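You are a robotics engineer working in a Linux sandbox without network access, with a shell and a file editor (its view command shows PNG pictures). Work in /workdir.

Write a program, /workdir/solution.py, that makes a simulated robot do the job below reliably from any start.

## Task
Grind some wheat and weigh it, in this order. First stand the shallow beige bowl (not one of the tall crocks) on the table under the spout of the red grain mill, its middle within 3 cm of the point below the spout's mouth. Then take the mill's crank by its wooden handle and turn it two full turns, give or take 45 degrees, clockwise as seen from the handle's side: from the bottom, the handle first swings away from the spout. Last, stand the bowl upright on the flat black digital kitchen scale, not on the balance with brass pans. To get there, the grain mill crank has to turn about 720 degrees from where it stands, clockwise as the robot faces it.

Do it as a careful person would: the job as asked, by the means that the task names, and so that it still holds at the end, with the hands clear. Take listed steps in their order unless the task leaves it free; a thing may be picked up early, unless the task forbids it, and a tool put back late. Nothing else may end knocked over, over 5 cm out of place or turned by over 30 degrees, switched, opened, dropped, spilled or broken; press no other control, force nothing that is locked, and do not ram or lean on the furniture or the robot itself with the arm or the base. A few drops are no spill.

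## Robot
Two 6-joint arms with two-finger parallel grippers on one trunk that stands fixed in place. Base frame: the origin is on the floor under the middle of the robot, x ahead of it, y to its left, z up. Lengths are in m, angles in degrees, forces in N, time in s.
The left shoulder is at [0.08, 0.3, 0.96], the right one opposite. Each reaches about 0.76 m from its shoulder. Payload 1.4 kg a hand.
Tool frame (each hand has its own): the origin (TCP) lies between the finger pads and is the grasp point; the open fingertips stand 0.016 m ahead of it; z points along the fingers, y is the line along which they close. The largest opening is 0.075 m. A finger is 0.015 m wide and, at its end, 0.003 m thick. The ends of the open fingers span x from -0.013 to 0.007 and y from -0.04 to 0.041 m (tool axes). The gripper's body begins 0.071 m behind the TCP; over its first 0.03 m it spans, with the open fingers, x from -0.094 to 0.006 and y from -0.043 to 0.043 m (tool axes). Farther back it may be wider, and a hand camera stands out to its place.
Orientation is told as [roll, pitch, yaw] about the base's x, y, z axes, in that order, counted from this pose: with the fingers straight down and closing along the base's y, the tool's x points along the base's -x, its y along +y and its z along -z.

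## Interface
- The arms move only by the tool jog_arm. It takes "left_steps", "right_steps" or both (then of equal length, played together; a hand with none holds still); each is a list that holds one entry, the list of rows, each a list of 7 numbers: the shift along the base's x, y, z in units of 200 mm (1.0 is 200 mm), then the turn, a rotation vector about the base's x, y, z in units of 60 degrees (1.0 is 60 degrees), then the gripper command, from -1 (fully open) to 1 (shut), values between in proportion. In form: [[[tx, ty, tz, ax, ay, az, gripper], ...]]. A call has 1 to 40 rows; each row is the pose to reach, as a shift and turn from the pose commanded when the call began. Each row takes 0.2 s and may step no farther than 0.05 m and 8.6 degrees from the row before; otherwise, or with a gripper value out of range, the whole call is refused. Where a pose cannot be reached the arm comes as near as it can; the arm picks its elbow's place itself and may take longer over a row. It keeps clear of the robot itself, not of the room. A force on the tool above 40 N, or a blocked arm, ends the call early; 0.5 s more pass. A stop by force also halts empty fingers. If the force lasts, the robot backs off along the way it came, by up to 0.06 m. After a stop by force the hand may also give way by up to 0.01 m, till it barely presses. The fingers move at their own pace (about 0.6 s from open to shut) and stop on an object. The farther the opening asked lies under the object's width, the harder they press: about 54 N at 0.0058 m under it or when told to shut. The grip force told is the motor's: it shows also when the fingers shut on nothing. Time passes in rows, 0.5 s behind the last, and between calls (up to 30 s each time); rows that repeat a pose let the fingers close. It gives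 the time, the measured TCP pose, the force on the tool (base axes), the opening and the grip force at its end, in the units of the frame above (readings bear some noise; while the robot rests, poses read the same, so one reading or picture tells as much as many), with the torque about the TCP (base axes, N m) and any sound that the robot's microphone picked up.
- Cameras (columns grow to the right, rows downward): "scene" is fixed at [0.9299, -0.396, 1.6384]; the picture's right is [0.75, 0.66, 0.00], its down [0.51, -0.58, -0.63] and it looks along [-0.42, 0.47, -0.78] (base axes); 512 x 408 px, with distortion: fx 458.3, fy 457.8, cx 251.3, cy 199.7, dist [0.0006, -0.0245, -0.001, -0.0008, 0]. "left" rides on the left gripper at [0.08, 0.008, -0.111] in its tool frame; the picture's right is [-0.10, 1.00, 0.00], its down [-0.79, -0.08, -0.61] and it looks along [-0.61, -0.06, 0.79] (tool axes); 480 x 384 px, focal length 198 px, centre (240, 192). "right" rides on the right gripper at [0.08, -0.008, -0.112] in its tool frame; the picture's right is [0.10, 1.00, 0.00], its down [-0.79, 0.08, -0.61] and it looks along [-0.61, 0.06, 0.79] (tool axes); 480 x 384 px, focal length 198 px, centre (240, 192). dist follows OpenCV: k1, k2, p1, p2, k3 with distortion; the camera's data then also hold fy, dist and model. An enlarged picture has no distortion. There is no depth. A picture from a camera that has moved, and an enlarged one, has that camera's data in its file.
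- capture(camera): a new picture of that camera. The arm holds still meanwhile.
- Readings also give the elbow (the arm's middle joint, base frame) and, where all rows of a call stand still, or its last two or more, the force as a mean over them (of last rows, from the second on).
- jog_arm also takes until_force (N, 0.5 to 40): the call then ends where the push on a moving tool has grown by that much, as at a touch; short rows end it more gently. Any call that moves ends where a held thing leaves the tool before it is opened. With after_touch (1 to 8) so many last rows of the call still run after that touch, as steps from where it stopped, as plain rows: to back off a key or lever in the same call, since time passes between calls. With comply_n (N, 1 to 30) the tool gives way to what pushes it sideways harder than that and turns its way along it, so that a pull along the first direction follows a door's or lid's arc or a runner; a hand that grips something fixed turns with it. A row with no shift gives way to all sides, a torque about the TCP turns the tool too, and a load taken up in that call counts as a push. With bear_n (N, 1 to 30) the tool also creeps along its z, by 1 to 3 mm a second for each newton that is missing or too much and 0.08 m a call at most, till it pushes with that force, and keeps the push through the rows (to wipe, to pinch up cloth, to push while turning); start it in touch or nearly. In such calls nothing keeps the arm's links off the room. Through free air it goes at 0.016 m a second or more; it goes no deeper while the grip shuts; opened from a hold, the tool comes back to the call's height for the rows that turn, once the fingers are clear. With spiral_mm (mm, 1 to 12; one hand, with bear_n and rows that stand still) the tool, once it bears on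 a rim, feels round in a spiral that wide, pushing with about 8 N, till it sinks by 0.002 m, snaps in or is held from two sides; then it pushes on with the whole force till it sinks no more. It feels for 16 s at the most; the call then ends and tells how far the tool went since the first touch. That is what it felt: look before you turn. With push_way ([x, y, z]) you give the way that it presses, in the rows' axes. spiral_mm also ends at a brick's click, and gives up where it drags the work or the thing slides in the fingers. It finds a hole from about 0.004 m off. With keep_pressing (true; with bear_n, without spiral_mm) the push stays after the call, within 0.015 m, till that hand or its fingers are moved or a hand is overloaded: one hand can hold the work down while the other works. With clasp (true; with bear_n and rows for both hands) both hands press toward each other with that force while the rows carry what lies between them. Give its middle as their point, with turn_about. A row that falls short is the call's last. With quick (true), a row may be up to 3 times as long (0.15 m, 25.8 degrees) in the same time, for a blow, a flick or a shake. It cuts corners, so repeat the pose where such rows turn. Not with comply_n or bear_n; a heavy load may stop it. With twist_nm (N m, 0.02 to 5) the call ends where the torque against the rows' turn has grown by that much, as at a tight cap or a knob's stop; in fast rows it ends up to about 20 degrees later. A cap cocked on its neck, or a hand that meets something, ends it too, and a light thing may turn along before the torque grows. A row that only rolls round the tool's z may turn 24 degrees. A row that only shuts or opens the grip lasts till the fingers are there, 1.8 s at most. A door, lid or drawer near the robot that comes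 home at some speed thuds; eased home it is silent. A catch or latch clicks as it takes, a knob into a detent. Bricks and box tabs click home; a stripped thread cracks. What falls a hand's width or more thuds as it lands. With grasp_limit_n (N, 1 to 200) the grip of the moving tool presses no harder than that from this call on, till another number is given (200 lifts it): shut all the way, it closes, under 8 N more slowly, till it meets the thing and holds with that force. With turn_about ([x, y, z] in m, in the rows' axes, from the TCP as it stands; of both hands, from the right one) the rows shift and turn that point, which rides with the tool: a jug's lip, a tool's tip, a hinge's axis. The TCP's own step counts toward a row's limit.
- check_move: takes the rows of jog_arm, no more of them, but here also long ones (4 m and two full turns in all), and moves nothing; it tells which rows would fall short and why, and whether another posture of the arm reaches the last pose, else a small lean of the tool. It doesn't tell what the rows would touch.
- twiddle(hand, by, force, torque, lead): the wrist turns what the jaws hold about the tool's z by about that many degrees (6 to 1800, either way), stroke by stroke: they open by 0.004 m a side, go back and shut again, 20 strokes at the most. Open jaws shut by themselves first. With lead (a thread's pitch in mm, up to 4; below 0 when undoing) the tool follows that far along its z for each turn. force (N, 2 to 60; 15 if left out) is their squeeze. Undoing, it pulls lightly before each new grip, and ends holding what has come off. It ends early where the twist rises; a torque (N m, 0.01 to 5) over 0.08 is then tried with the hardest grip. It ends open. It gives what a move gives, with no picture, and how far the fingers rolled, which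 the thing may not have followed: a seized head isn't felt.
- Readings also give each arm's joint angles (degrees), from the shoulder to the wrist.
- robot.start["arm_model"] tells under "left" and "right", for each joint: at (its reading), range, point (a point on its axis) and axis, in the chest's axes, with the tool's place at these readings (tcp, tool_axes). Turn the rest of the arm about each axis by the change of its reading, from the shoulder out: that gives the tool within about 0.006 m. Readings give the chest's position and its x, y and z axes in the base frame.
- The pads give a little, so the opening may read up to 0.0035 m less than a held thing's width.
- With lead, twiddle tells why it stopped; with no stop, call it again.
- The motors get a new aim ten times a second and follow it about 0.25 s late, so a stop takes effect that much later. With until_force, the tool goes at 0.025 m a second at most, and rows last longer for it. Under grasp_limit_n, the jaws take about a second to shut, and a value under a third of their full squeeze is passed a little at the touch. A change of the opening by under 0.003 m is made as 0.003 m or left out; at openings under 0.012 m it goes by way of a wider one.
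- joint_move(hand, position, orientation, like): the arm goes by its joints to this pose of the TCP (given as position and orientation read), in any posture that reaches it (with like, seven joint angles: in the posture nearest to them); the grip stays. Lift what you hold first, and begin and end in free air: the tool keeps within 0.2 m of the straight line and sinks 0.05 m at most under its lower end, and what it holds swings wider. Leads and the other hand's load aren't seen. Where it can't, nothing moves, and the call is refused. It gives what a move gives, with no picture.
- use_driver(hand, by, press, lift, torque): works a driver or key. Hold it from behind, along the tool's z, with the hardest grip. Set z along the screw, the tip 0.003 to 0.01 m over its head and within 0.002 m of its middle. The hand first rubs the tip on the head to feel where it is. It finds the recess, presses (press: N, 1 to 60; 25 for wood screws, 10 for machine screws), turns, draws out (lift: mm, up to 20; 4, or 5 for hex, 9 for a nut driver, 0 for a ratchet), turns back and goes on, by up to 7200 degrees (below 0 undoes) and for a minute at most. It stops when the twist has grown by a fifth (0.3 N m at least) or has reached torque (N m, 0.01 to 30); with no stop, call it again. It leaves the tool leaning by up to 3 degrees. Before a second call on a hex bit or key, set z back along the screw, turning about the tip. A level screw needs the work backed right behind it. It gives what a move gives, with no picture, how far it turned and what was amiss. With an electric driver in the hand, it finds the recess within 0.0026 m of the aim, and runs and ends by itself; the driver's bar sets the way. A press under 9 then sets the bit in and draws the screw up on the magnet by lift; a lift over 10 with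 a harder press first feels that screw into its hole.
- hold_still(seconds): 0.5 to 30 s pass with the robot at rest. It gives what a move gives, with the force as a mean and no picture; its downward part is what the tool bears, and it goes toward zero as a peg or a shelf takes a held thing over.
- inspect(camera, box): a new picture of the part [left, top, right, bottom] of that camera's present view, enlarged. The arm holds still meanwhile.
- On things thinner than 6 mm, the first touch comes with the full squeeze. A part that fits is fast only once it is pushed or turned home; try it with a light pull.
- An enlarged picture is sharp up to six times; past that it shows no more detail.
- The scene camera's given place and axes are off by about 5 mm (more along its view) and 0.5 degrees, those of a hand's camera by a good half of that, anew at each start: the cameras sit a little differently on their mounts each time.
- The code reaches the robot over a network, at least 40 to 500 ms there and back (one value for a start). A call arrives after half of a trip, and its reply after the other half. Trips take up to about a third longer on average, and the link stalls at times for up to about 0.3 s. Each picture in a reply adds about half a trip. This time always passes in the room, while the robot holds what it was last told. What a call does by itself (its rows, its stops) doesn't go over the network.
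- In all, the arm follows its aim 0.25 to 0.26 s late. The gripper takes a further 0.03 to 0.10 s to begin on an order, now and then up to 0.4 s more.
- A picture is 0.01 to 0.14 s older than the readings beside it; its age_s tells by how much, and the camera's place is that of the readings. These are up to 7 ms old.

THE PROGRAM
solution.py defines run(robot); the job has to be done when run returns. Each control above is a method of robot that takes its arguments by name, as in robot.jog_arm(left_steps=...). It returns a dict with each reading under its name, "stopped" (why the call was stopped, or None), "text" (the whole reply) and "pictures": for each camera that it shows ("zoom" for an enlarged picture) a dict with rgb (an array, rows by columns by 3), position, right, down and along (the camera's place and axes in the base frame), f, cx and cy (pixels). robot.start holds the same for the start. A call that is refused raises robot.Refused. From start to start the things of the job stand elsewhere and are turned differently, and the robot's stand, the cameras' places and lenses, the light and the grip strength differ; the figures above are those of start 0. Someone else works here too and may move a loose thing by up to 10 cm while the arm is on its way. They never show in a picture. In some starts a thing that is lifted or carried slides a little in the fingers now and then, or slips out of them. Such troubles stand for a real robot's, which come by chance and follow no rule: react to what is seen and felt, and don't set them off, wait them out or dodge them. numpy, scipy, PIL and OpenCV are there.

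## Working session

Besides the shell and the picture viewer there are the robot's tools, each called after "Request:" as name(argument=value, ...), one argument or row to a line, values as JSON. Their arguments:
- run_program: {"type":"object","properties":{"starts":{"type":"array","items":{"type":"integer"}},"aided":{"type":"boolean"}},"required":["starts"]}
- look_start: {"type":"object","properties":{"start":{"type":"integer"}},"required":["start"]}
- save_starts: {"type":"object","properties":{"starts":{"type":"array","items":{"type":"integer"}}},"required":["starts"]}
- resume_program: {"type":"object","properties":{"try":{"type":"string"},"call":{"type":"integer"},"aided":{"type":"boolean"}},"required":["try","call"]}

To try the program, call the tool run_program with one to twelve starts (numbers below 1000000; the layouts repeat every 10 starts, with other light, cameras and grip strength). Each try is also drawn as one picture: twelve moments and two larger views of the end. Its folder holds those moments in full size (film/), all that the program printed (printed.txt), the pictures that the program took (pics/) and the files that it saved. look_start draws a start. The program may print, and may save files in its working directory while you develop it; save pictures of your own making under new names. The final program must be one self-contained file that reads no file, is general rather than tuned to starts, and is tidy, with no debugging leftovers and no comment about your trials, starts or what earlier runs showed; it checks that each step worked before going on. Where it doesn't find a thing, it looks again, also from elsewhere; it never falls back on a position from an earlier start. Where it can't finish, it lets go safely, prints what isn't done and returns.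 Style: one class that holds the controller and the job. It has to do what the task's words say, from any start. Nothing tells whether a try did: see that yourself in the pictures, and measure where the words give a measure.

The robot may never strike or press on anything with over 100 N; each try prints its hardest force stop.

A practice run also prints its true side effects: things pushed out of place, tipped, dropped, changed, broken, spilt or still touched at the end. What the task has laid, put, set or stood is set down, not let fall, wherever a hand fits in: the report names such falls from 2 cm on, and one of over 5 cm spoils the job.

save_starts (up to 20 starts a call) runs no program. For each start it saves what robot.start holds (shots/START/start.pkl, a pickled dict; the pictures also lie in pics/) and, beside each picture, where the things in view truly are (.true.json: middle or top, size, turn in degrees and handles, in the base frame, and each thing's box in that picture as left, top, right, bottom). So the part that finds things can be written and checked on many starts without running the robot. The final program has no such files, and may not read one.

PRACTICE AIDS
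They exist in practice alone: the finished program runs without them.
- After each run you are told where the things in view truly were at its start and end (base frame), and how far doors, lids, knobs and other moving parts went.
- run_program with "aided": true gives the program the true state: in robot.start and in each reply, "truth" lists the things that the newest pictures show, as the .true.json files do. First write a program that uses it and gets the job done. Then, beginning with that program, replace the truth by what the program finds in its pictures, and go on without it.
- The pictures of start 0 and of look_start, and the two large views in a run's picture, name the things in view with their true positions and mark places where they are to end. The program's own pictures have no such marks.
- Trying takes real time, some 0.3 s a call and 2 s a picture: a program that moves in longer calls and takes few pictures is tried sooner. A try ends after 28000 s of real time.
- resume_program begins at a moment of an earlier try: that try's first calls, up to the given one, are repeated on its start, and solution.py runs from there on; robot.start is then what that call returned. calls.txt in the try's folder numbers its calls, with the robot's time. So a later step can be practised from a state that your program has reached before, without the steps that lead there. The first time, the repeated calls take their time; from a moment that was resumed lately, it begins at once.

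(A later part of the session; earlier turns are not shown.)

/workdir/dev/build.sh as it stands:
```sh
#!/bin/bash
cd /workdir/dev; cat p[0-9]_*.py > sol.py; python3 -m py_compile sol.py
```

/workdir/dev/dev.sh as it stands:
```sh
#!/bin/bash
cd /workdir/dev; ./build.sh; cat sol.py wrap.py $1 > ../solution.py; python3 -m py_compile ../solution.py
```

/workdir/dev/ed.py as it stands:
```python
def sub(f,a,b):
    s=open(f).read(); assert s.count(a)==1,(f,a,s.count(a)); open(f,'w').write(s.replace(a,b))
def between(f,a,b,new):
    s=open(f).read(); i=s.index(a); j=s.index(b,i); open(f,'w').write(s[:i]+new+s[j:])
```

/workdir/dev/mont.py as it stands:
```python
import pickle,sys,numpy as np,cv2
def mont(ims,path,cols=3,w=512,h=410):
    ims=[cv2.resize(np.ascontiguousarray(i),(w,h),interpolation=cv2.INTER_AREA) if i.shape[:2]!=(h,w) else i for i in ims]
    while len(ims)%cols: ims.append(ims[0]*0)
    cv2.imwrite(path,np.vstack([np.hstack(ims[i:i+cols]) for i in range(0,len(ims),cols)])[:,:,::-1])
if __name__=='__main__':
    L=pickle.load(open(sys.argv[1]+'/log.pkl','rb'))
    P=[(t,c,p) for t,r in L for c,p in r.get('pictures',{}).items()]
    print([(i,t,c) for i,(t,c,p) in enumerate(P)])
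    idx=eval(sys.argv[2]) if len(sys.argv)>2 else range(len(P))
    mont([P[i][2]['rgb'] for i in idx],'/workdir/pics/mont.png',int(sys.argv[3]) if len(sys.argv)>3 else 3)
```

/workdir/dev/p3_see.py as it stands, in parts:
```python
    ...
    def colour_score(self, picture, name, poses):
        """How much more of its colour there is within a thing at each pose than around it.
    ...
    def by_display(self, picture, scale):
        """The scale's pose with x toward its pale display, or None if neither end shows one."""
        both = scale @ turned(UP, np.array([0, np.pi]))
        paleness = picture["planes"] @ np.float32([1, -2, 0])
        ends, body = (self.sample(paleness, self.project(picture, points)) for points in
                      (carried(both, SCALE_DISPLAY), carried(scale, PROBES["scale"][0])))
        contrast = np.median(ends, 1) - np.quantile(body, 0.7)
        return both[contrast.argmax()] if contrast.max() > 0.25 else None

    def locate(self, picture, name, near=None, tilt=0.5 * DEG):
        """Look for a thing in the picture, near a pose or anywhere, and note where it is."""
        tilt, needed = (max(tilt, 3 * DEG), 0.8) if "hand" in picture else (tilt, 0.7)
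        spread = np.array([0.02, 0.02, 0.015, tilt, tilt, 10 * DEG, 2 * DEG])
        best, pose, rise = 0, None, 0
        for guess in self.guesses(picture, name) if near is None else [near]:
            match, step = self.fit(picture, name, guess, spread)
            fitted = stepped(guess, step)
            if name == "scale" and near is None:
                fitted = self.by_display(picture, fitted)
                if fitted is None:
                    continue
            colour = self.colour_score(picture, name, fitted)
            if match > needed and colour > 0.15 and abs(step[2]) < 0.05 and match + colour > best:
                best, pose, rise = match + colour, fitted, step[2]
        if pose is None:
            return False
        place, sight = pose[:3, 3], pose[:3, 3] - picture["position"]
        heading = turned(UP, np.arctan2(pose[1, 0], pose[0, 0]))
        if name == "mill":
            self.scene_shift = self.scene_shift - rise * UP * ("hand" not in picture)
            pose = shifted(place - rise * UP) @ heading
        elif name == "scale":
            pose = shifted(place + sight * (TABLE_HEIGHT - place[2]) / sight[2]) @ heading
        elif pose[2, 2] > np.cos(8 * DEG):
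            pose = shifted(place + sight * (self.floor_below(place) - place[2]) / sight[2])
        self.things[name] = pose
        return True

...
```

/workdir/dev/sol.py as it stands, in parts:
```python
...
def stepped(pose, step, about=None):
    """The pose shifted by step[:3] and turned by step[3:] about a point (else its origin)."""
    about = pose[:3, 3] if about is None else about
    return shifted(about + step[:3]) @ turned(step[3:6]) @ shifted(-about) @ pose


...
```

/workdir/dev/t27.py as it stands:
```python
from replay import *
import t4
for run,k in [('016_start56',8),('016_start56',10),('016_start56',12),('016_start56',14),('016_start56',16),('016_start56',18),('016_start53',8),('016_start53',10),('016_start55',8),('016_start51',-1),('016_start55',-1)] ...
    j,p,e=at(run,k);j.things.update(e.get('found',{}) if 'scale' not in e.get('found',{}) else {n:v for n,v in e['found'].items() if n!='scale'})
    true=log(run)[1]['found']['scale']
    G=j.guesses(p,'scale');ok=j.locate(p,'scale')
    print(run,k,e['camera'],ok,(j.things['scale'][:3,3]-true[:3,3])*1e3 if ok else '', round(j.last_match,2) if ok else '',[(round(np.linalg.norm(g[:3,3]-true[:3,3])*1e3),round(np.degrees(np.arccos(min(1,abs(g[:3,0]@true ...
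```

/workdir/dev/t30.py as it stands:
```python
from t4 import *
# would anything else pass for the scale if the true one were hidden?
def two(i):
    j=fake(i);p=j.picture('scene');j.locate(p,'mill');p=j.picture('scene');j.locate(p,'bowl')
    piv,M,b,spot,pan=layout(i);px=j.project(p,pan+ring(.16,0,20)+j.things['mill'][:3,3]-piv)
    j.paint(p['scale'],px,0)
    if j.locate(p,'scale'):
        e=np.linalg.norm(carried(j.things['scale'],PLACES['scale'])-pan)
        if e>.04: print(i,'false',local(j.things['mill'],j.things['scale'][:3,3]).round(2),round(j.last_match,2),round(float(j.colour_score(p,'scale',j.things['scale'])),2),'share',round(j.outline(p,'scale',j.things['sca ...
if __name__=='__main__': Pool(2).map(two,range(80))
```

```bash
cd /workdir/dev; export OMP_NUM_THREADS=1; python3 - <<'E'
from ed import *
sub('p3_see.py','''        contrast = np.median(ends, 1) - np.quantile(body, 0.7)
        return both[contrast.argmax()] if contrast.max() > 0.25 else None''','''        contrast = np.median(ends, 1) - np.ma.median(np.ma.masked_equal(body, 0))
        return both[contrast.argmax()] if contrast.max() > 0.28 else None''')
sub('p3_see.py','''            fitted = stepped(guess, step)
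            if name == "scale" and near is None:
                fitted = self.by_display(picture, fitted)
                if fitted is None:
                    continue
            colour = self.colour_score(picture, name, fitted)
            if match > needed and colour > 0.15 and abs(step[2]) < 0.05 and match + colour > best:
''','''            fitted = stepped(guess, step) if match > needed and abs(step[2]) < 0.05 else None
            if fitted is not None and name == "scale" and near is None:
                fitted = self.by_display(picture, fitted)
            colour = 0 if fitted is None else self.colour_score(picture, name, fitted)
            if colour > 0.15 and match + colour > best:
''')
sub('p3_see.py','np.ma.median(np.ma.masked_equal(body, 0))','np.median(body[body != 0])')
E
./build.sh; python3 t4.py 'range(80)'; python3 t27.py | cut -c1-70; python3 t30.py; grep -n -B2 -A2 'room to move' sol.py
```

```text
time 1.245069944858551
median [[0.9, 1.45, -1.26, -0.12, 0.0], [0.96, -2.51, 1.67, 0.0, 0.0], [0.97, -0.04, 0.61, 0.13, 0.0]]
median abs [[0.9, 4.99, 3.9, 0.31, 0.0], [0.96, 2.52, 2.48, 0.0, 0.0], [0.97, 2.44, 2.67, 0.28, 0.0]]
p90 [[0.93, 11.03, 11.75, 0.84, 0.0], [0.99, 5.24, 5.41, 0.0, 0.0], [0.99, 6.24, 5.47, 0.63, 0.0]]
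25 [[0.91, 6.27, 4.65, 0.84, 0.0], [0.98, 0.45, 3.82, 0.0, 0.0], [0.98, 12.28, 11.33, 0.19, 0.0]]
016_start56 8 scene True [ 0.322 -2.857  0.   ] 0.9 [(239, 16, 0.57), 
016_start56 10 scene True [ 0.165 -3.212  0.   ] 0.92 [(239, 16, 0.56)
016_start56 12 scene True [3.535 1.417 0.   ] 0.82 [(10, 4, 0.53), (69
016_start56 14 left False   [(333, 84, 0.51), (323, 84, 0.51), (320, 7
016_start56 16 scene True [3.385 1.146 0.   ] 0.76 [(697, 74, 0.52), (
016_start56 18 left False   [(40, 6, 0.61), (48, 24, 0.54), (57, 26, 0
016_start53 8 scene True [-3.014 -9.822  0.   ] 0.93 [(6, 5, 0.8), (6,
016_start53 10 scene True [-0.867  1.928  0.   ] 0.97 [(6, 5, 0.83), (
016_start55 8 scene True [ 0.014 -0.243  0.   ] 0.96 [(8, 5, 0.89), (1
016_start51 -1 scene True [ 6.786 -0.28   0.   ] 0.83 [(14, 0, 0.73), 
016_start55 -1 scene True [ 0.105 -0.168  0.   ] 0.97 [(9, 5, 0.76), (
696-        self.error[hand] = shift, np.linalg.inv(shift @ read) @ true
697-        return True
698:    # ------------------------------------------------------------------ room to move
699-
700-    def room(self, points, ignore=()):
```

```bash
cd /workdir/dev; export OMP_NUM_THREADS=1; tail -c 30 p3_see.py | xxd | tail -1; echo >> p3_see.py; ./build.sh; grep -n -B2 '# -----' sol.py | head -50; python3 - <<'E'
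import ast,re,collections
src=open('sol.py').read();t=ast.parse(src)
names=[n.id for node in t.body if isinstance(node,ast.Assign) for tg in node.targets for n in ast.walk(tg) if isinstance(n,ast.Name)]
names+=[n.name for n in ast.walk(t) if isinstance(n,ast.FunctionDef)]
for n in names:
    if len(re.findall(r'\b'+n+r'\b',src))<2: print('unused',n)
print(max(len(l) for l in src.splitlines()))
E
python3 -m pyflakes sol.py 2>&1 | head; time python3 fakerobot.py 'range(10)' 2>&1 | tail -30
```

```text
240-        self.random = np.random.default_rng(0)
241-
242:    # ------------------------------------------------------------------ the arms' geometry
--
325-        return self.balls(hand, self.read_joints(hand), self.opening[hand])
326-
327:    # ------------------------------------------------------------------ seeing
--
697-        return True
698-
699:    # ------------------------------------------------------------------ room to move
--
792-        return None
793-
794:    # ------------------------------------------------------------------ moving
--
880-            self.parked.add(hand)
881-
882:    # ------------------------------------------------------------------ finding the things
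--
913-        return True
914-
915:    # ------------------------------------------------------------------ the bowl
--
1089-        raise RuntimeError("the bowl could not be stood in its place")
1090-
1091:    # ------------------------------------------------------------------ the crank
--
1178-        raise RuntimeError("the crank could not be turned all the way")
1179-
1180:    # ------------------------------------------------------------------ the job
unused run
unused __init__
100
python3.13: No module named pyflakes
The wheat is ground and the bowl stands on the scale.
1 l0.96/t0s12 r-0.55/t0s6 l>140(1.00) l>230(1.00) l>400(0.76) l>580(0.81) l>720(0.71) l0.89/t0s11 r-0.55/t0s6 rows 970 calls 94 7s
The wheat is ground and the bowl stands on the scale.
0 l0.93/t0s12 r-0.23/t0s6 l>160(1.00) l>320(1.00) l>400(1.00) l>570(1.00) l>720(1.00) l0.34/t0s13 r-0.23/t0s6 rows 1048 calls 98 7s
The wheat is ground and the bowl stands on the scale.
3 l-0.13/t0s13 r0.93/t0s12 l>190(0.99) l>360(1.00) l>550(0.99) l>720(1.00) l0.31/t0s13 r0.72/t0s4 rows 965 calls 87 6s
The wheat is ground and the bowl stands on the scale.
2 l-0.24/t7s13 r0.55/t14s12 l>50(0.72) l>130(0.36) l>210(1.00) l>320(1.00) l>410(0.72) l>490(0.36) l>570(1.00) l>720(0.68) l-0.30/t0s13 r0.93/t0s10 rows 1595 calls 135 13s
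The wheat is ground and the bowl stands on the scale.
4 l-0.95/t63s3 r0.05/t63s10 relay l-0.97/t63s4 r0.08/t63s0 l-0.11/t0s13 r0.90/t0s12 l>170(1.00) l>350(0.99) l>540(1.00) l>720(1.00) l-0.14/t0s13 r0.73/t0s4 rows 1249 calls 108 13s
The wheat is ground and the bowl stands on the scale.
5 l-1.00/t0s13 r0.93/t0s12 l>180(1.00) l>360(1.00) l>540(1.00) l>720(1.00) l-0.91/t0s6 r0.98/t0s0 rows 1057 calls 89 8s
The wheat is ground and the bowl stands on the scale.
6 l-1.00/t0s13 r0.78/t0s12 l>190(0.99) l>360(1.00) l>550(0.99) l>720(1.00) l-0.40/t0s13 r0.90/t0s5 rows 1021 calls 88 6s
The wheat is ground and the bowl stands on the scale.
7 l-1.00/t0s13 r0.93/t0s12 l>190(1.00) l>360(1.00) l>550(1.00) l>720(1.00) l-0.08/t0s13 r0.93/t0s5 rows 982 calls 87 6s
The wheat is ground and the bowl stands on the scale.
8 l0.52/t7s12 r-0.29/t7s6 l>160(1.00) l>320(1.00) l>400(1.00) l>570(1.00) l>720(1.00) l0.34/t0s13 r-0.22/t0s6 rows 1049 calls 98 7s
The wheat is ground and the bowl stands on the scale.
9 l-0.84/t21s13 r0.33/t21s12 l>40(1.00) l>220(0.77) l>400(1.00) l>580(0.77) l>720(1.00) l-0.19/t0s13 r0.81/t0s12 rows 1005 calls 95 7sbash: xxd: command not found

real	0m41.129s
user	1m17.717s
sys	0m1.951s
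```

```bash
cd /workdir/dev; mkdir -p bak4; cp p?_*.py sol.py bak4/; cp sol.py ../solution.py
```

```text
(no output)
```

Request:
run_program(
  starts=[100,102,104,107],
)

```text
start 100: the program ran to its end; ended at 383 s after 150 calls; force stops 0; side effects: none; picture: runs/017_start100/film.png
truly, at the start (base frame, m): flour bowl middle [0.735, 0.114, 0.871], turned 109.0 degrees; grain mill catching spot top [0.71, 0.185, 0.84], turned -90.0 degrees; grain mill crank middle [0.524, 0.31, 0.952], turned to -0.0 degrees (shut 0.0, open 360.0); kitchen scale pan top [0.676, -0.12, 0.858], turned 90.0 degrees; kitchen scale middle [0.694, -0.12, 0.849], turned 90.0 degrees; left balance tray middle [0.82, -0.355, 0.958], turned to 0.0 degrees (shut -12.0, open 12.0)
truly, at the end (base frame, m): flour bowl middle [0.671, -0.114, 0.889], turned 118.0 degrees; grain mill catching spot top [0.71, 0.185, 0.84], turned -90.0 degrees; grain mill crank middle [0.524, 0.309, 0.952], turned to 719.2 degrees (shut 0.0, open 360.0); kitchen scale pan top [0.676, -0.12, 0.858], turned 90.0 degrees
truly, parts that move: grain mill crank turns from 0 (shut) to 360 (open) degrees: -0 at the start, -0.1 to 719.2 on the way, 719.2 at the end; left balance tray turns from -12 (shut) to 12 (open) degrees: 0 at the start, 0 to 0 on the way, 0 at the end; kitchen scale tare button slides from 0 (shut) to 2 (open) mm: -0 at the start, -0 to -0 on the way, -0 at the end; utensil drawer slides from 0 (shut) to 319 (open) mm: 0 at the start, 0 to 0 on the way, 0 at the end; balance beam turns from -9 (shut) to 9 (open) degrees: -0 at the start, -0 to -0 on the way, -0 at the end
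The wheat is ground and the bowl stands on the scale.

start 102: the program ran to its end; ended at 517 s after 202 calls; force stops 0; side effects: none; picture: runs/017_start102/film.png
truly, at the start (base frame, m): flour bowl middle [0.762, -0.084, 0.871], turned -42.0 degrees; grain mill catching spot top [0.51, -0.015, 0.84], turned -90.0 degrees; grain mill crank middle [0.324, 0.11, 0.952], turned to -0.0 degrees (shut 0.0, open 360.0); kitchen scale pan top [0.593, -0.32, 0.858], turned 90.0 degrees; kitchen scale middle [0.611, -0.32, 0.849], turned 90.0 degrees; utensil drawer middle [0.586, -0.243, 0.712], slid to 0.0 (shut 0.0, open 0.319); kitchen scale tare button middle [0.697, -0.265, 0.859], slid to -0.0 (shut 0.0, open 0.002); left balance tray middle [0.62, -0.555, 0.958], turned to 0.0 degrees (shut -12.0, open 12.0); bread roll middle [0.636, 0.65, 0.923]; kitchen balance middle [0.62, -0.68, 0.92], turned -90.0 degrees; balance beam middle [0.62, -0.68, 0.921], turned to -0.0 degrees (shut -9.0, open 9.0)
truly, at the end (base frame, m): flour bowl middle [0.587, -0.319, 0.889], turned -50.0 degrees; grain mill catching spot top [0.51, -0.015, 0.84], turned -90.0 degrees; grain mill crank middle [0.324, 0.112, 0.952], turned to 721.5 degrees (shut 0.0, open 360.0); kitchen scale pan top [0.593, -0.32, 0.858], turned 90.0 degrees
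truly, parts that move: grain mill crank turns from 0 (shut) to 360 (open) degrees: -0 at the start, -0 to 721.5 on the way, 721.5 at the end; utensil drawer slides from 0 (shut) to 319 (open) mm: 0 at the start, 0 to 0 on the way, 0 at the end; kitchen scale tare button slides from 0 (shut) to 2 (open) mm: -0 at the start, -0 to -0 on the way, -0 at the end; left balance tray turns from -12 (shut) to 12 (open) degrees: 0 at the start, 0 to 0 on the way, 0 at the end; balance beam turns from -9 (shut) to 9 (open) degrees: -0 at the start, -0 to -0 on the way, -0 at the end
The wheat is ground and the bowl stands on the scale.

start 104: the program ran to its end; ended at 78 s after 27 calls; force stops 0; side effects: none; picture: runs/017_start104/film.png
truly, at the start (base frame, m): flour bowl middle [0.904, -0.306, 0.871], turned -161.0 degrees; grain mill catching spot top [0.704, -0.159, 0.84], turned -135.0 degrees; grain mill crank middle [0.66, 0.061, 0.952], turned to -0.0 degrees (shut 0.0, open 360.0); kitchen scale pan top [0.543, -0.337, 0.858], turned 45.0 degrees; kitchen scale middle [0.556, -0.349, 0.849], turned 45.0 degrees; kitchen scale tare button middle [0.655, -0.371, 0.859], slid to -0.0 (shut 0.0, open 0.002)
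truly, at the end (base frame, m): flour bowl middle [0.938, -0.302, 0.871], turned -162.0 degrees; grain mill catching spot top [0.704, -0.159, 0.84], turned -135.0 degrees; grain mill crank middle [0.66, 0.061, 0.952], turned to -0.0 degrees (shut 0.0, open 360.0); kitchen scale pan top [0.532, -0.335, 0.858], turned 45.0 degrees; right balance tray middle [0.223, -0.796, 0.958], turned to 0.0 degrees (shut -12.0, open 12.0); balance beam middle [0.311, -0.707, 0.921], turned to -0.0 degrees (shut -9.0, open 9.0); half kilo weight middle [0.028, -0.792, 0.87], turned -135.0 degrees; left balance tray middle [0.399, -0.619, 0.958], turned to 0.0 degrees (shut -12.0, open 12.0); kitchen balance middle [0.311, -0.707, 0.92], turned -135.0 degrees; two hundred gram weight middle [-0.018, -0.838, 0.862], turned -135.0 degrees; two hundred gram weight middle [-0.057, -0.877, 0.862], turned -135.0 degrees
truly, parts that move: grain mill crank turns from 0 (shut) to 360 (open) degrees: -0 at the start, -0 to -0 on the way, -0 at the end; kitchen scale tare button slides from 0 (shut) to 2 (open) mm: -0 at the start, -0 to -0 on the way, -0 at the end; utensil drawer slides from 0 (shut) to 319 (open) mm: 0 at the start, 0 to 0 on the way, 0 at the end; left balance tray turns from -12 (shut) to 12 (open) degrees: 0 at the start, 0 to 0 on the way, 0 at the end; coffee mill crank turns from 0 (shut) to 360 (open) degrees: 0 at the start, 0 to 0 on the way, 0 at the end; balance beam turns from -9 (shut) to 9 (open) degrees: -0 at the start, -0 to -0 on the way, -0 at the end; right balance tray turns from -12 (shut) to 12 (open) degrees: 0 at the start, 0 to 0 on the way, 0 at the end; dial turns from 0 (shut) to 355 (open) degrees: 0 at the start, 0 to 0 on the way, 0 at the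 end
Stopped: the bowl is out of reach. Not done: standing the bowl under the spout; turning the crank twice; standing the bowl on the scale.

start 107: the program ran to its end; ended at 300 s after 122 calls; force stops 0; side effects: none; picture: runs/017_start107/film.png
truly, at the start (base frame, m): flour bowl middle [0.754, -0.372, 0.871], turned -147.0 degrees; grain mill catching spot top [0.668, -0.194, 0.84], turned -135.0 degrees; grain mill crank middle [0.625, 0.026, 0.952], turned to -0.0 degrees (shut 0.0, open 360.0); kitchen scale pan top [0.434, -0.392, 0.858], turned 45.0 degrees; kitchen scale middle [0.447, -0.404, 0.849], turned 45.0 degrees; kitchen scale tare button middle [0.547, -0.426, 0.859], slid to -0.0 (shut 0.0, open 0.002); utensil drawer middle [0.561, -0.41, 0.712], slid to 0.0 (shut 0.0, open 0.319); left balance tray middle [0.364, -0.654, 0.958], turned to 0.0 degrees (shut -12.0, open 12.0)
truly, at the end (base frame, m): flour bowl middle [0.429, -0.387, 0.889], turned 178.0 degrees; grain mill catching spot top [0.668, -0.194, 0.84], turned -135.0 degrees; grain mill crank middle [0.625, 0.026, 0.952], turned to 720.3 degrees (shut 0.0, open 360.0); kitchen scale pan top [0.434, -0.392, 0.858], turned 45.0 degrees; balance beam middle [0.276, -0.742, 0.921], turned to -0.0 degrees (shut -9.0, open 9.0); left balance tray middle [0.364, -0.654, 0.958], turned to 0.0 degrees (shut -12.0, open 12.0); right balance tray middle [0.187, -0.831, 0.958], turned to 0.0 degrees (shut -12.0, open 12.0); kitchen balance middle [0.276, -0.742, 0.92], turned -135.0 degrees; half kilo weight middle [-0.007, -0.827, 0.87], turned -135.0 degrees; two hundred gram weight middle [-0.053, -0.873, 0.862], turned -135.0 degrees
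truly, parts that move: grain mill crank turns from 0 (shut) to 360 (open) degrees: -0 at the start, -0 to 720.4 on the way, 720.3 at the end; kitchen scale tare button slides from 0 (shut) to 2 (open) mm: -0 at the start, -0 to -0 on the way, -0 at the end; utensil drawer slides from 0 (shut) to 319 (open) mm: 0 at the start, 0 to 0 on the way, 0 at the end; left balance tray turns from -12 (shut) to 12 (open) degrees: 0 at the start, 0 to 0 on the way, 0 at the end; soap drawer slides from 0 (shut) to 190 (open) mm: 0 at the start, 0 to 0 on the way, 0 at the end; balance beam turns from -9 (shut) to 9 (open) degrees: -0 at the start, -0 to -0 on the way, -0 at the end; right balance tray turns from -12 (shut) to 12 (open) degrees: 0 at the start, 0 to 0 on the way, 0 at the end
The wheat is ground and the bowl stands on the scale.
```

View /workdir/runs/017_start104/film.png

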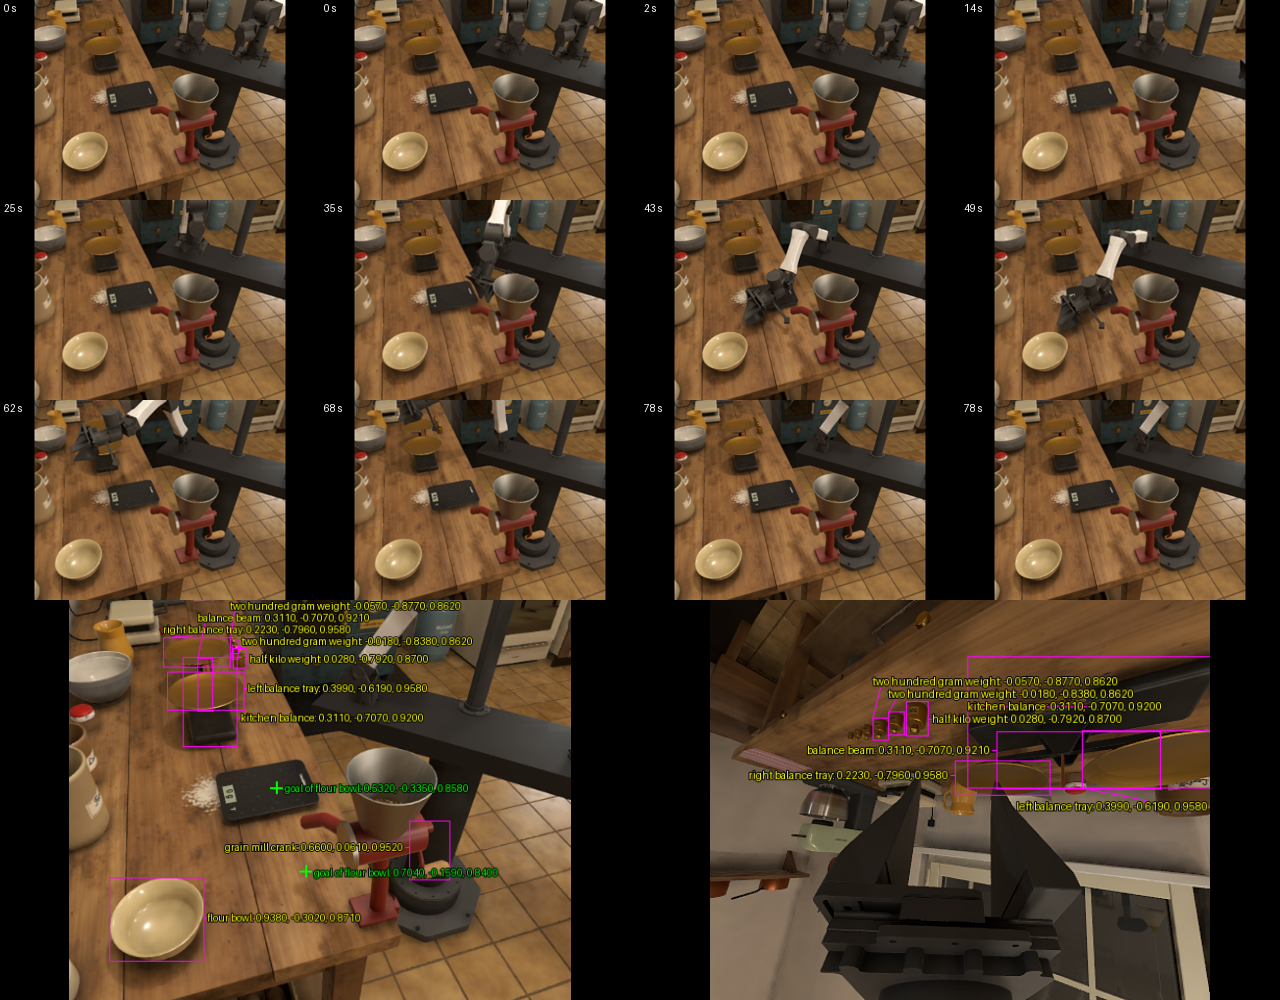

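```bash
cd /workdir/runs/017_start104; cut -c1-220 calls.txt; ls pics film
```

```text
1 0.1 s capture
2 1.3 s capture
3 2.1 s capture
4 13.9 s jog_arm
5 19.4 s jog_arm
6 25.0 s jog_arm
7 28.5 s jog_arm
8 29.7 s jog_arm
9 35.2 s jog_arm
10 40.9 s jog_arm
11 43.2 s jog_arm
12 43.5 s capture
13 43.8 s capture
14 45.3 s jog_arm
15 46.2 s jog_arm
16 47.2 s jog_arm
17 49.0 s jog_arm
18 49.2 s capture
19 51.0 s jog_arm
20 52.3 s jog_arm
21 53.6 s jog_arm
22 56.2 s jog_arm
23 61.8 s jog_arm
24 67.5 s jog_arm
25 73.1 s jog_arm
26 77.6 s jog_arm
27 77.8 s capture
film:
00_0s.png
01_0s.png
02_2s.png
03_14s.png
04_25s.png
05_35s.png
06_43s.png
07_49s.png
08_62s.png
09_68s.png
10_78s.png
11_78s.png

pics:
000_left.json
000_left.png
000_right.json
000_right.png
000_scene.json
000_scene.png
001_scene.json
001_scene.png
002_scene.json
002_scene.png
003_scene.json
003_scene.png
017_scene.json
017_scene.png
018_right.json
018_right.png
024_right.json
024_right.png
037_scene.json
037_scene.png
```

```bash
cd /workdir/dev; python3 - <<'E'
import cv2,numpy as np
from mont import mont
R='../runs/017_start104/'
ims=[cv2.imread(R+f)[...,::-1].copy() for f in ('pics/003_scene.png','pics/017_scene.png','pics/018_right.png','film/07_49s.png','pics/024_right.png','pics/037_scene.png')]
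mont(ims,'../pics/mont.png',3,640,512)
E
cat x3.py; cat x2.py | head -30; ./dev.sh x3.py
```

```text
_settle = Logged.settle
def settle(s, hand, *a, **k):
    r = _settle(s, hand, *a, **k)
    if s.opening[hand] == 0 and s.holds_bowl(hand): s.peek('held', hand)
    return r
Logged.settle = settle
_grip = Logged.grip
def grip(s, hand, opening):
    if opening == 0 and s.opening[hand] == PINCH_OPENING: s.peek('before', hand)
    r = _grip(s, hand, opening)
    if opening == 0 and s.holds_bowl(hand): s.peek('shut', hand)
    return r
Logged.grip = grip
def MAIN(job):
    job.look_around(); job.bring_bowl('mill'); print('bowl placed')
def MAIN(j):
    j.look_around()
    hand, flip, places = j.plan_draw(); print(hand, flip, places[0], places[-1])
    poses, _ = j.plan_stretch(hand, flip, places); back = shifted(-0.07 * UP)
    if not j.face_bowl(hand, poses[0] @ back, STRETCH_OPENING): return
    poses, e = j.plan_stretch(hand, flip, places); print(e, np.degrees(np.arccos(-poses[:, 2, 2])).round(), j.inverse(hand, j.as_read(hand, poses))[1])
    j.move(hand, [poses[0] @ shifted(-0.04 * UP)], pace=0.01); j.settle(hand, poses[0] @ shifted(-0.04 * UP)); j.correct(hand, 'bowl')
    j.move(hand, poses[:1], pace=0.008); j.settle(hand, poses[0]); j.correct(hand, 'bowl'); j.peek('at', hand)
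    print('in bowl frame', (np.linalg.inv(poses[0]) @ j.whereabouts(hand))[:3, 3])
    for w in (0.035, 0.025, 0.015, 0):
        j.grip(hand, w); j.peek(w, hand)
    j.picture(hand)
    j.move(hand, poses[1:6], pace=0.008); j.peek('mid', hand)
    j.move(hand, poses[6:], pace=0.008); j.peek('end', hand)
    for w in (0.012, 0.02, 0.03, 0.05):
        j.grip(hand, w); j.peek(w, hand)
    j.move(hand, [j.whereabouts(hand) @ back], pace=0.01); j.peek('off', hand)
```

View /workdir/pics/mont.png

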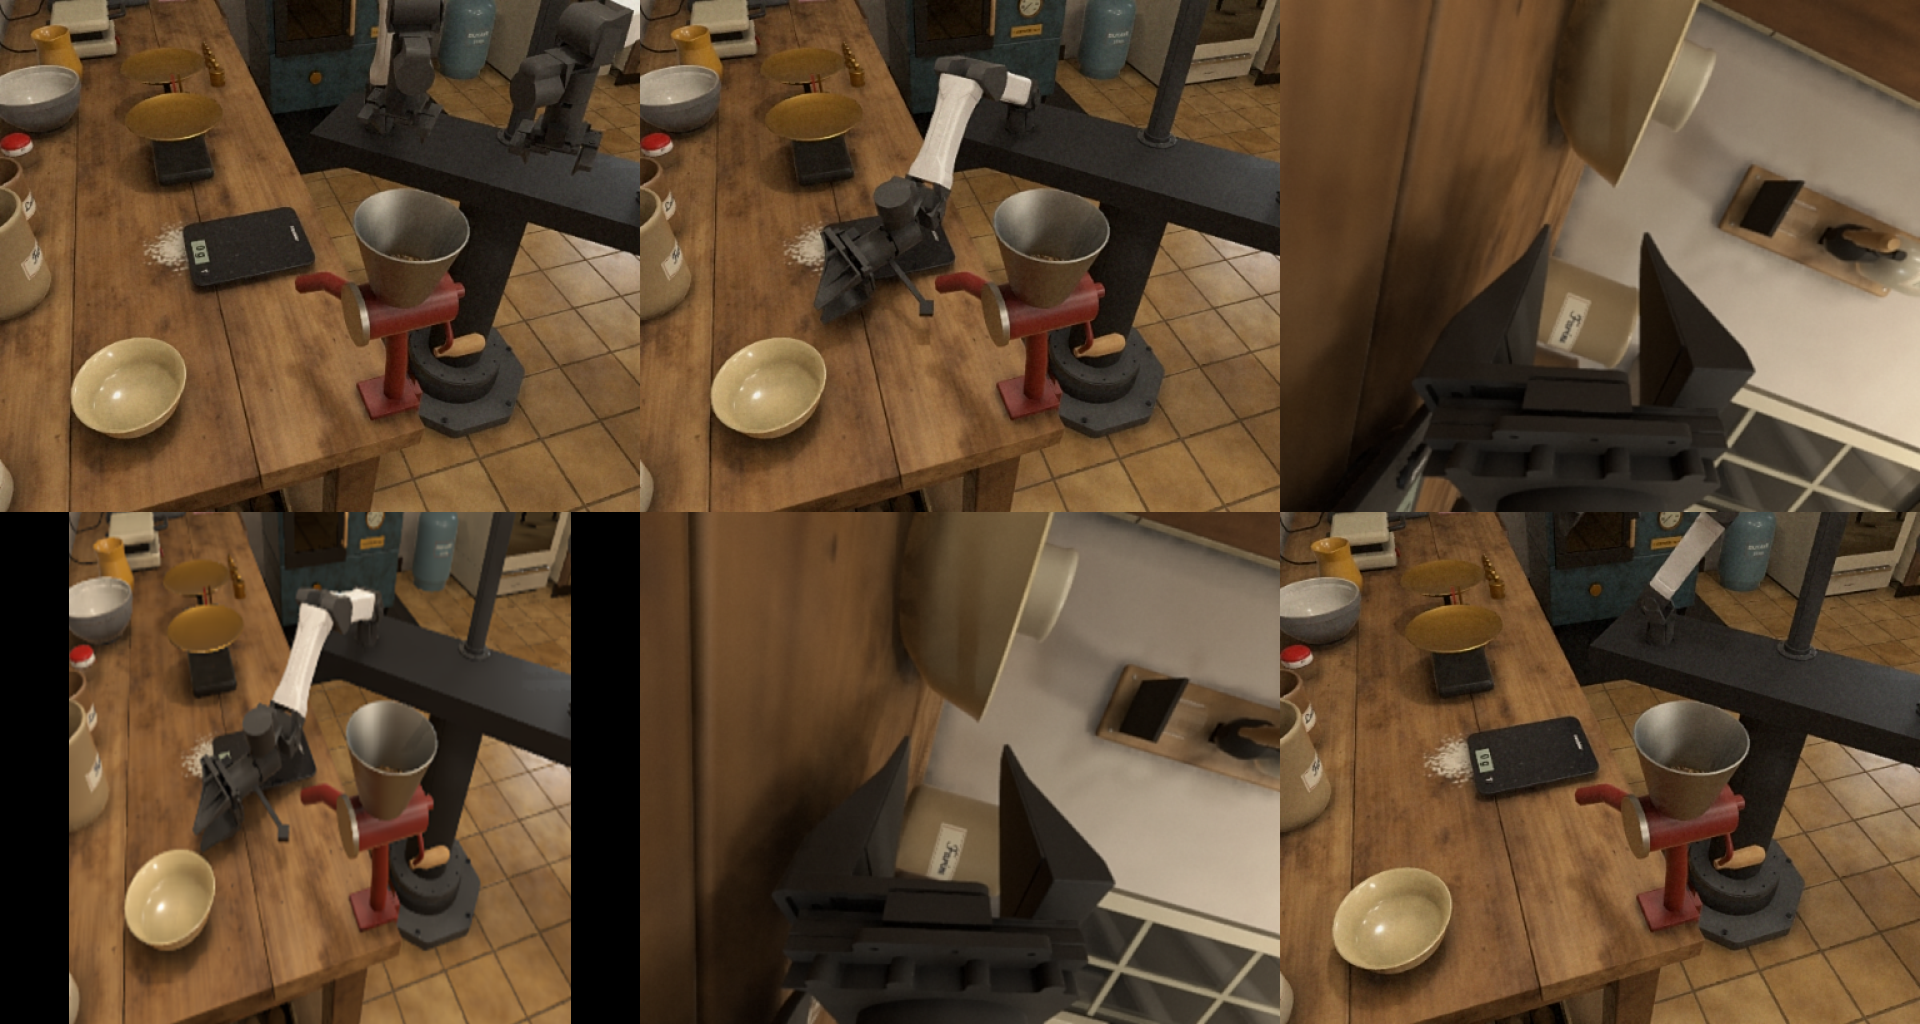

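Request:
run_program(
  starts=[104],
  aided=true,
)

```text
start 104: the program ran to its end; ended at 79 s after 28 calls; force stops 0; side effects: none; picture: runs/018_start104/film.png
truly, at the start (base frame, m): flour bowl middle [0.904, -0.306, 0.871], turned -161.0 degrees; grain mill catching spot top [0.704, -0.159, 0.84], turned -135.0 degrees; grain mill crank middle [0.66, 0.061, 0.952], turned to -0.0 degrees (shut 0.0, open 360.0); kitchen scale pan top [0.543, -0.337, 0.858], turned 45.0 degrees; kitchen scale middle [0.556, -0.349, 0.849], turned 45.0 degrees; kitchen scale tare button middle [0.655, -0.371, 0.859], slid to -0.0 (shut 0.0, open 0.002)
truly, at the end (base frame, m): flour bowl middle [0.951, -0.306, 0.871], turned -152.0 degrees; grain mill catching spot top [0.704, -0.159, 0.84], turned -135.0 degrees; grain mill crank middle [0.66, 0.061, 0.952], turned to -0.0 degrees (shut 0.0, open 360.0); kitchen scale pan top [0.528, -0.334, 0.858], turned 45.0 degrees; right balance tray middle [0.223, -0.796, 0.958], turned to 0.0 degrees (shut -12.0, open 12.0); balance beam middle [0.311, -0.707, 0.921], turned to -0.0 degrees (shut -9.0, open 9.0); half kilo weight middle [0.028, -0.792, 0.87], turned -135.0 degrees; left balance tray middle [0.399, -0.619, 0.958], turned to 0.0 degrees (shut -12.0, open 12.0); kitchen balance middle [0.311, -0.707, 0.92], turned -135.0 degrees; two hundred gram weight middle [-0.018, -0.838, 0.862], turned -135.0 degrees; two hundred gram weight middle [-0.057, -0.877, 0.862], turned -135.0 degrees
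truly, parts that move: grain mill crank turns from 0 (shut) to 360 (open) degrees: -0 at the start, -0 to -0 on the way, -0 at the end; kitchen scale tare button slides from 0 (shut) to 2 (open) mm: -0 at the start, -0 to -0 on the way, -0 at the end; utensil drawer slides from 0 (shut) to 319 (open) mm: 0 at the start, 0 to 0 on the way, 0 at the end; left balance tray turns from -12 (shut) to 12 (open) degrees: 0 at the start, 0 to 0 on the way, 0 at the end; coffee mill crank turns from 0 (shut) to 360 (open) degrees: 0 at the start, 0 to 0 on the way, 0 at the end; balance beam turns from -9 (shut) to 9 (open) degrees: -0 at the start, -0 to -0 on the way, -0 at the end; right balance tray turns from -12 (shut) to 12 (open) degrees: 0 at the start, 0 to 0 on the way, 0 at the end; dial turns from 0 (shut) to 355 (open) degrees: 0 at the start, 0 to 0 on the way, 0 at the end
> carry:1  NO:1
```

```bash
cd /workdir/runs/018_start104; cut -c1-260 log.txt; ls pics
```

```text
[pic 0 call 1 scene] bowl [0.904, -0.306, 0.871] tilt 0 crank -0.0
locate mill any [0.694 0.033 1.04 ] tilt 0 match 0.91
[pic 1 call 2 scene] bowl [0.904, -0.306, 0.871] tilt 0 crank -0.0
locate bowl any [ 0.91  -0.309  0.84 ] tilt 0 match 0.96
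locate scale any [ 0.56  -0.358  0.84 ] tilt 0 match 0.98
> bring_bowl mill
  [pic 2 call 3 scene] bowl [0.904, -0.306, 0.871] tilt 0 crank -0.0
  locate bowl near [ 0.91  -0.309  0.84 ] tilt 0 match 0.94
  locate scale near [ 0.56  -0.358  0.84 ] tilt 0 match 0.98
  plan_carry left ease -1.00 tip [63. 63. 63. 42.] style 11 places 165..190 (call 3, t 0.0)
  plan_carry right ease 0.03 tip [63. 49. 28. 14.] style 11 places 200..225 (call 3, t 0.0)
  stopover [ 0.674 -0.172  0.84 ] (call 3, t 0.0)
  plan_carry left ease -1.00 tip [63. 63. 63. 42.] style 4 places 120..95 (call 3, t 0.0)
  plan_carry right ease 0.04 tip [63. 49. 28. 14.] style 10 places 195..210 (call 3, t 0.0)
  > carry_bowl right mill
      park left None P[0.082 0.529 1.098] off[ 2 -1  1 -1  0  0] F[2 1 2] w0.0749 f0.0 (call 7, t 29.6)
      grip right None P[ 0.29  -0.163  1.006] off[0 0 0 0 0 0] F[0 1 0] w0.0499 f0.1 (call 8, t 30.7)
    go right True P[ 0.762 -0.324  0.913] off[ 1  2 11  0 -1  0] F[4 0 1] w0.0499 f0.0 (call 11, t 44.3)
    [pic 3 call 12 scene] bowl [0.904, -0.306, 0.871] tilt 0 crank -0.0
    locate bowl near [ 0.91  -0.309  0.84 ] tilt 0 match 0.95
      [pic 4 call 13 right] bowl [0.904, -0.306, 0.871] tilt 0 crank -0.0
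      measure bowl 0.95 [-11.3   0.3  16.1   5.1  -3.6  -0.4   0. ]
    correct True shift [ 11.5  -0.7 -10.5] turn [ 1.1 -0.3 -6.1] crank 0.0 (call 13, t 44.3)
      move right True P[ 0.739 -0.326  0.91 ] off[ 1  2 -9  0  1  0] F[ 8  1 -3] w0.0499 f0.0 M[-10  -1  -4   4  -2  -1] (call 14, t 46.4)
      move right True P[ 0.748 -0.325  0.922] off[ 1  1 11  0 -1  0] F[-6  0  0] w0.0499 f0.0 M[-1  1  9  1 -2  0] (call 15, t 47.4)
      move right True P[ 0.747 -0.327  0.909] off[-1  1  5  0 -1  0] F[-10   0   3] w0.0499 f0.1 M[-2 -1 -4  0  0  0] (call 16, t 48.3)
    settle True miss [-1.6 -1.1 -4.4  0.   0.1 -0.1] (call 16, t 48.3)
      move right True P[ 0.789 -0.329  0.904] off[-2  1  8  0 -1  0] F[-13   2   3] w0.0499 f0.0 M[-3 -1 -1  0  0  0] (call 17, t 50.0)
      settle True miss [-2.6 -1.1 -1.2  0.1 -0.  -0.2] (call 17, t 50.0)
        [pic 5 call 18 right] bowl [0.904, -0.306, 0.871] tilt 0 crank -0.0
        measure bowl 0.91 [-0.7  0.2  0.   0.  -0.  -0.   0. ]
      correct True shift [ 12.3  -0.8 -10.6] turn [ 1.1 -0.3 -6.1] crank 0.0 (call 18, t 50.0)
      move right True P[ 0.825 -0.331  0.897] off[ 0  2  9  0 -1  0] F[-17   1   4] w0.0499 f0.0 M[-2 -1 -1  0  0  0] (call 19, t 52.1)
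      settle True miss [-1.9 -0.7 -0.7  0.1 -0.1 -0.1] (call 19, t 52.1)
PEEK before [0.904, -0.306, 0.871] tilt 0 P[ 0.825 -0.331  0.897] off[ 0  2  9  0 -1  0] F[-17   1   4] w0.0499 f0.0 call 20
      grip right None P[ 0.825 -0.331  0.896] off[0 2 8 0 0 0] F[0 0 2] w0.0 f42.0 (call 21, t 53.8)
    pinch right False P[ 0.825 -0.331  0.896] off[0 2 8 0 0 0] F[0 0 2] w0.0 f42.0 (call 21, t 53.8)
    grip right None P[ 0.825 -0.331  0.896] off[0 2 8 0 0 0] F[-4  0  2] w0.0502 f0.1 (call 22, t 55.1)
    move right True P[ 0.746 -0.327  0.903] off[  0  -1 -11   0   1   0] F[ 9  0 -4] w0.0502 f0.1 M[ -2  -1 -10   0   1   0] (call 23, t 57.6)
  park right None P[ 0.081 -0.532  1.1  ] off[ 1 -3  2  0  0  0] F[0 1 0] w0.0502 f0.0 (call 27, t 78.9)
  [pic 6 call 28 scene] bowl [0.951, -0.306, 0.871] tilt 0 crank -0.0
  locate bowl near NO
  locate bowl any [ 0.957 -0.309  0.84 ] tilt 0 match 0.95
  locate scale near [ 0.545 -0.356  0.84 ] tilt 0 match 0.99
  plan_carry left ease -1.00 tip [63. 63. 63. 42.] style 12 places 175..195 (call 28, t 78.9)
  plan_carry right ease -0.10 tip [63. 56. 35. 21.] style 10 places 195..225 (call 28, t 78.9)
  stopover [ 0.73  -0.228  0.84 ] (call 28, t 78.9)
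  plan_carry left ease -1.00 tip [63. 63. 63. 42.] style 11 places 170..190 (call 28, t 78.9)
  plan_carry right ease -0.10 tip [63. 63. 42. 21.] style 10 places 195..225 (call 28, t 78.9)
Traceback (most recent call last):
  File "solution.py", line 1289, in run
    try: MAIN(job)
         ~~~~^^^^^
  File "solution.py", line 1310, in MAIN
    job.look_around(); job.bring_bowl('mill'); print('bowl placed')
                       ~~~~~~~~~~~~~~^^^^^^^^
  File "solution.py", line 1271, in g
    try: r = f(s, *a, **k)
             ~^^^^^^^^^^^^
  File "solution.py", line 1085, in bring_bowl
    raise RuntimeError("the bowl is out of reach")
RuntimeError: the bowl is out of reach

000_left.json
000_left.png
000_right.json
000_right.png
000_scene.json
000_scene.png
001_scene.json
001_scene.png
002_scene.json
002_scene.png
003_scene.json
003_scene.png
017_scene.json
017_scene.png
018_right.json
018_right.png
024_right.json
024_right.png
026_zoom.json
026_zoom.png
038_scene.json
038_scene.png
```

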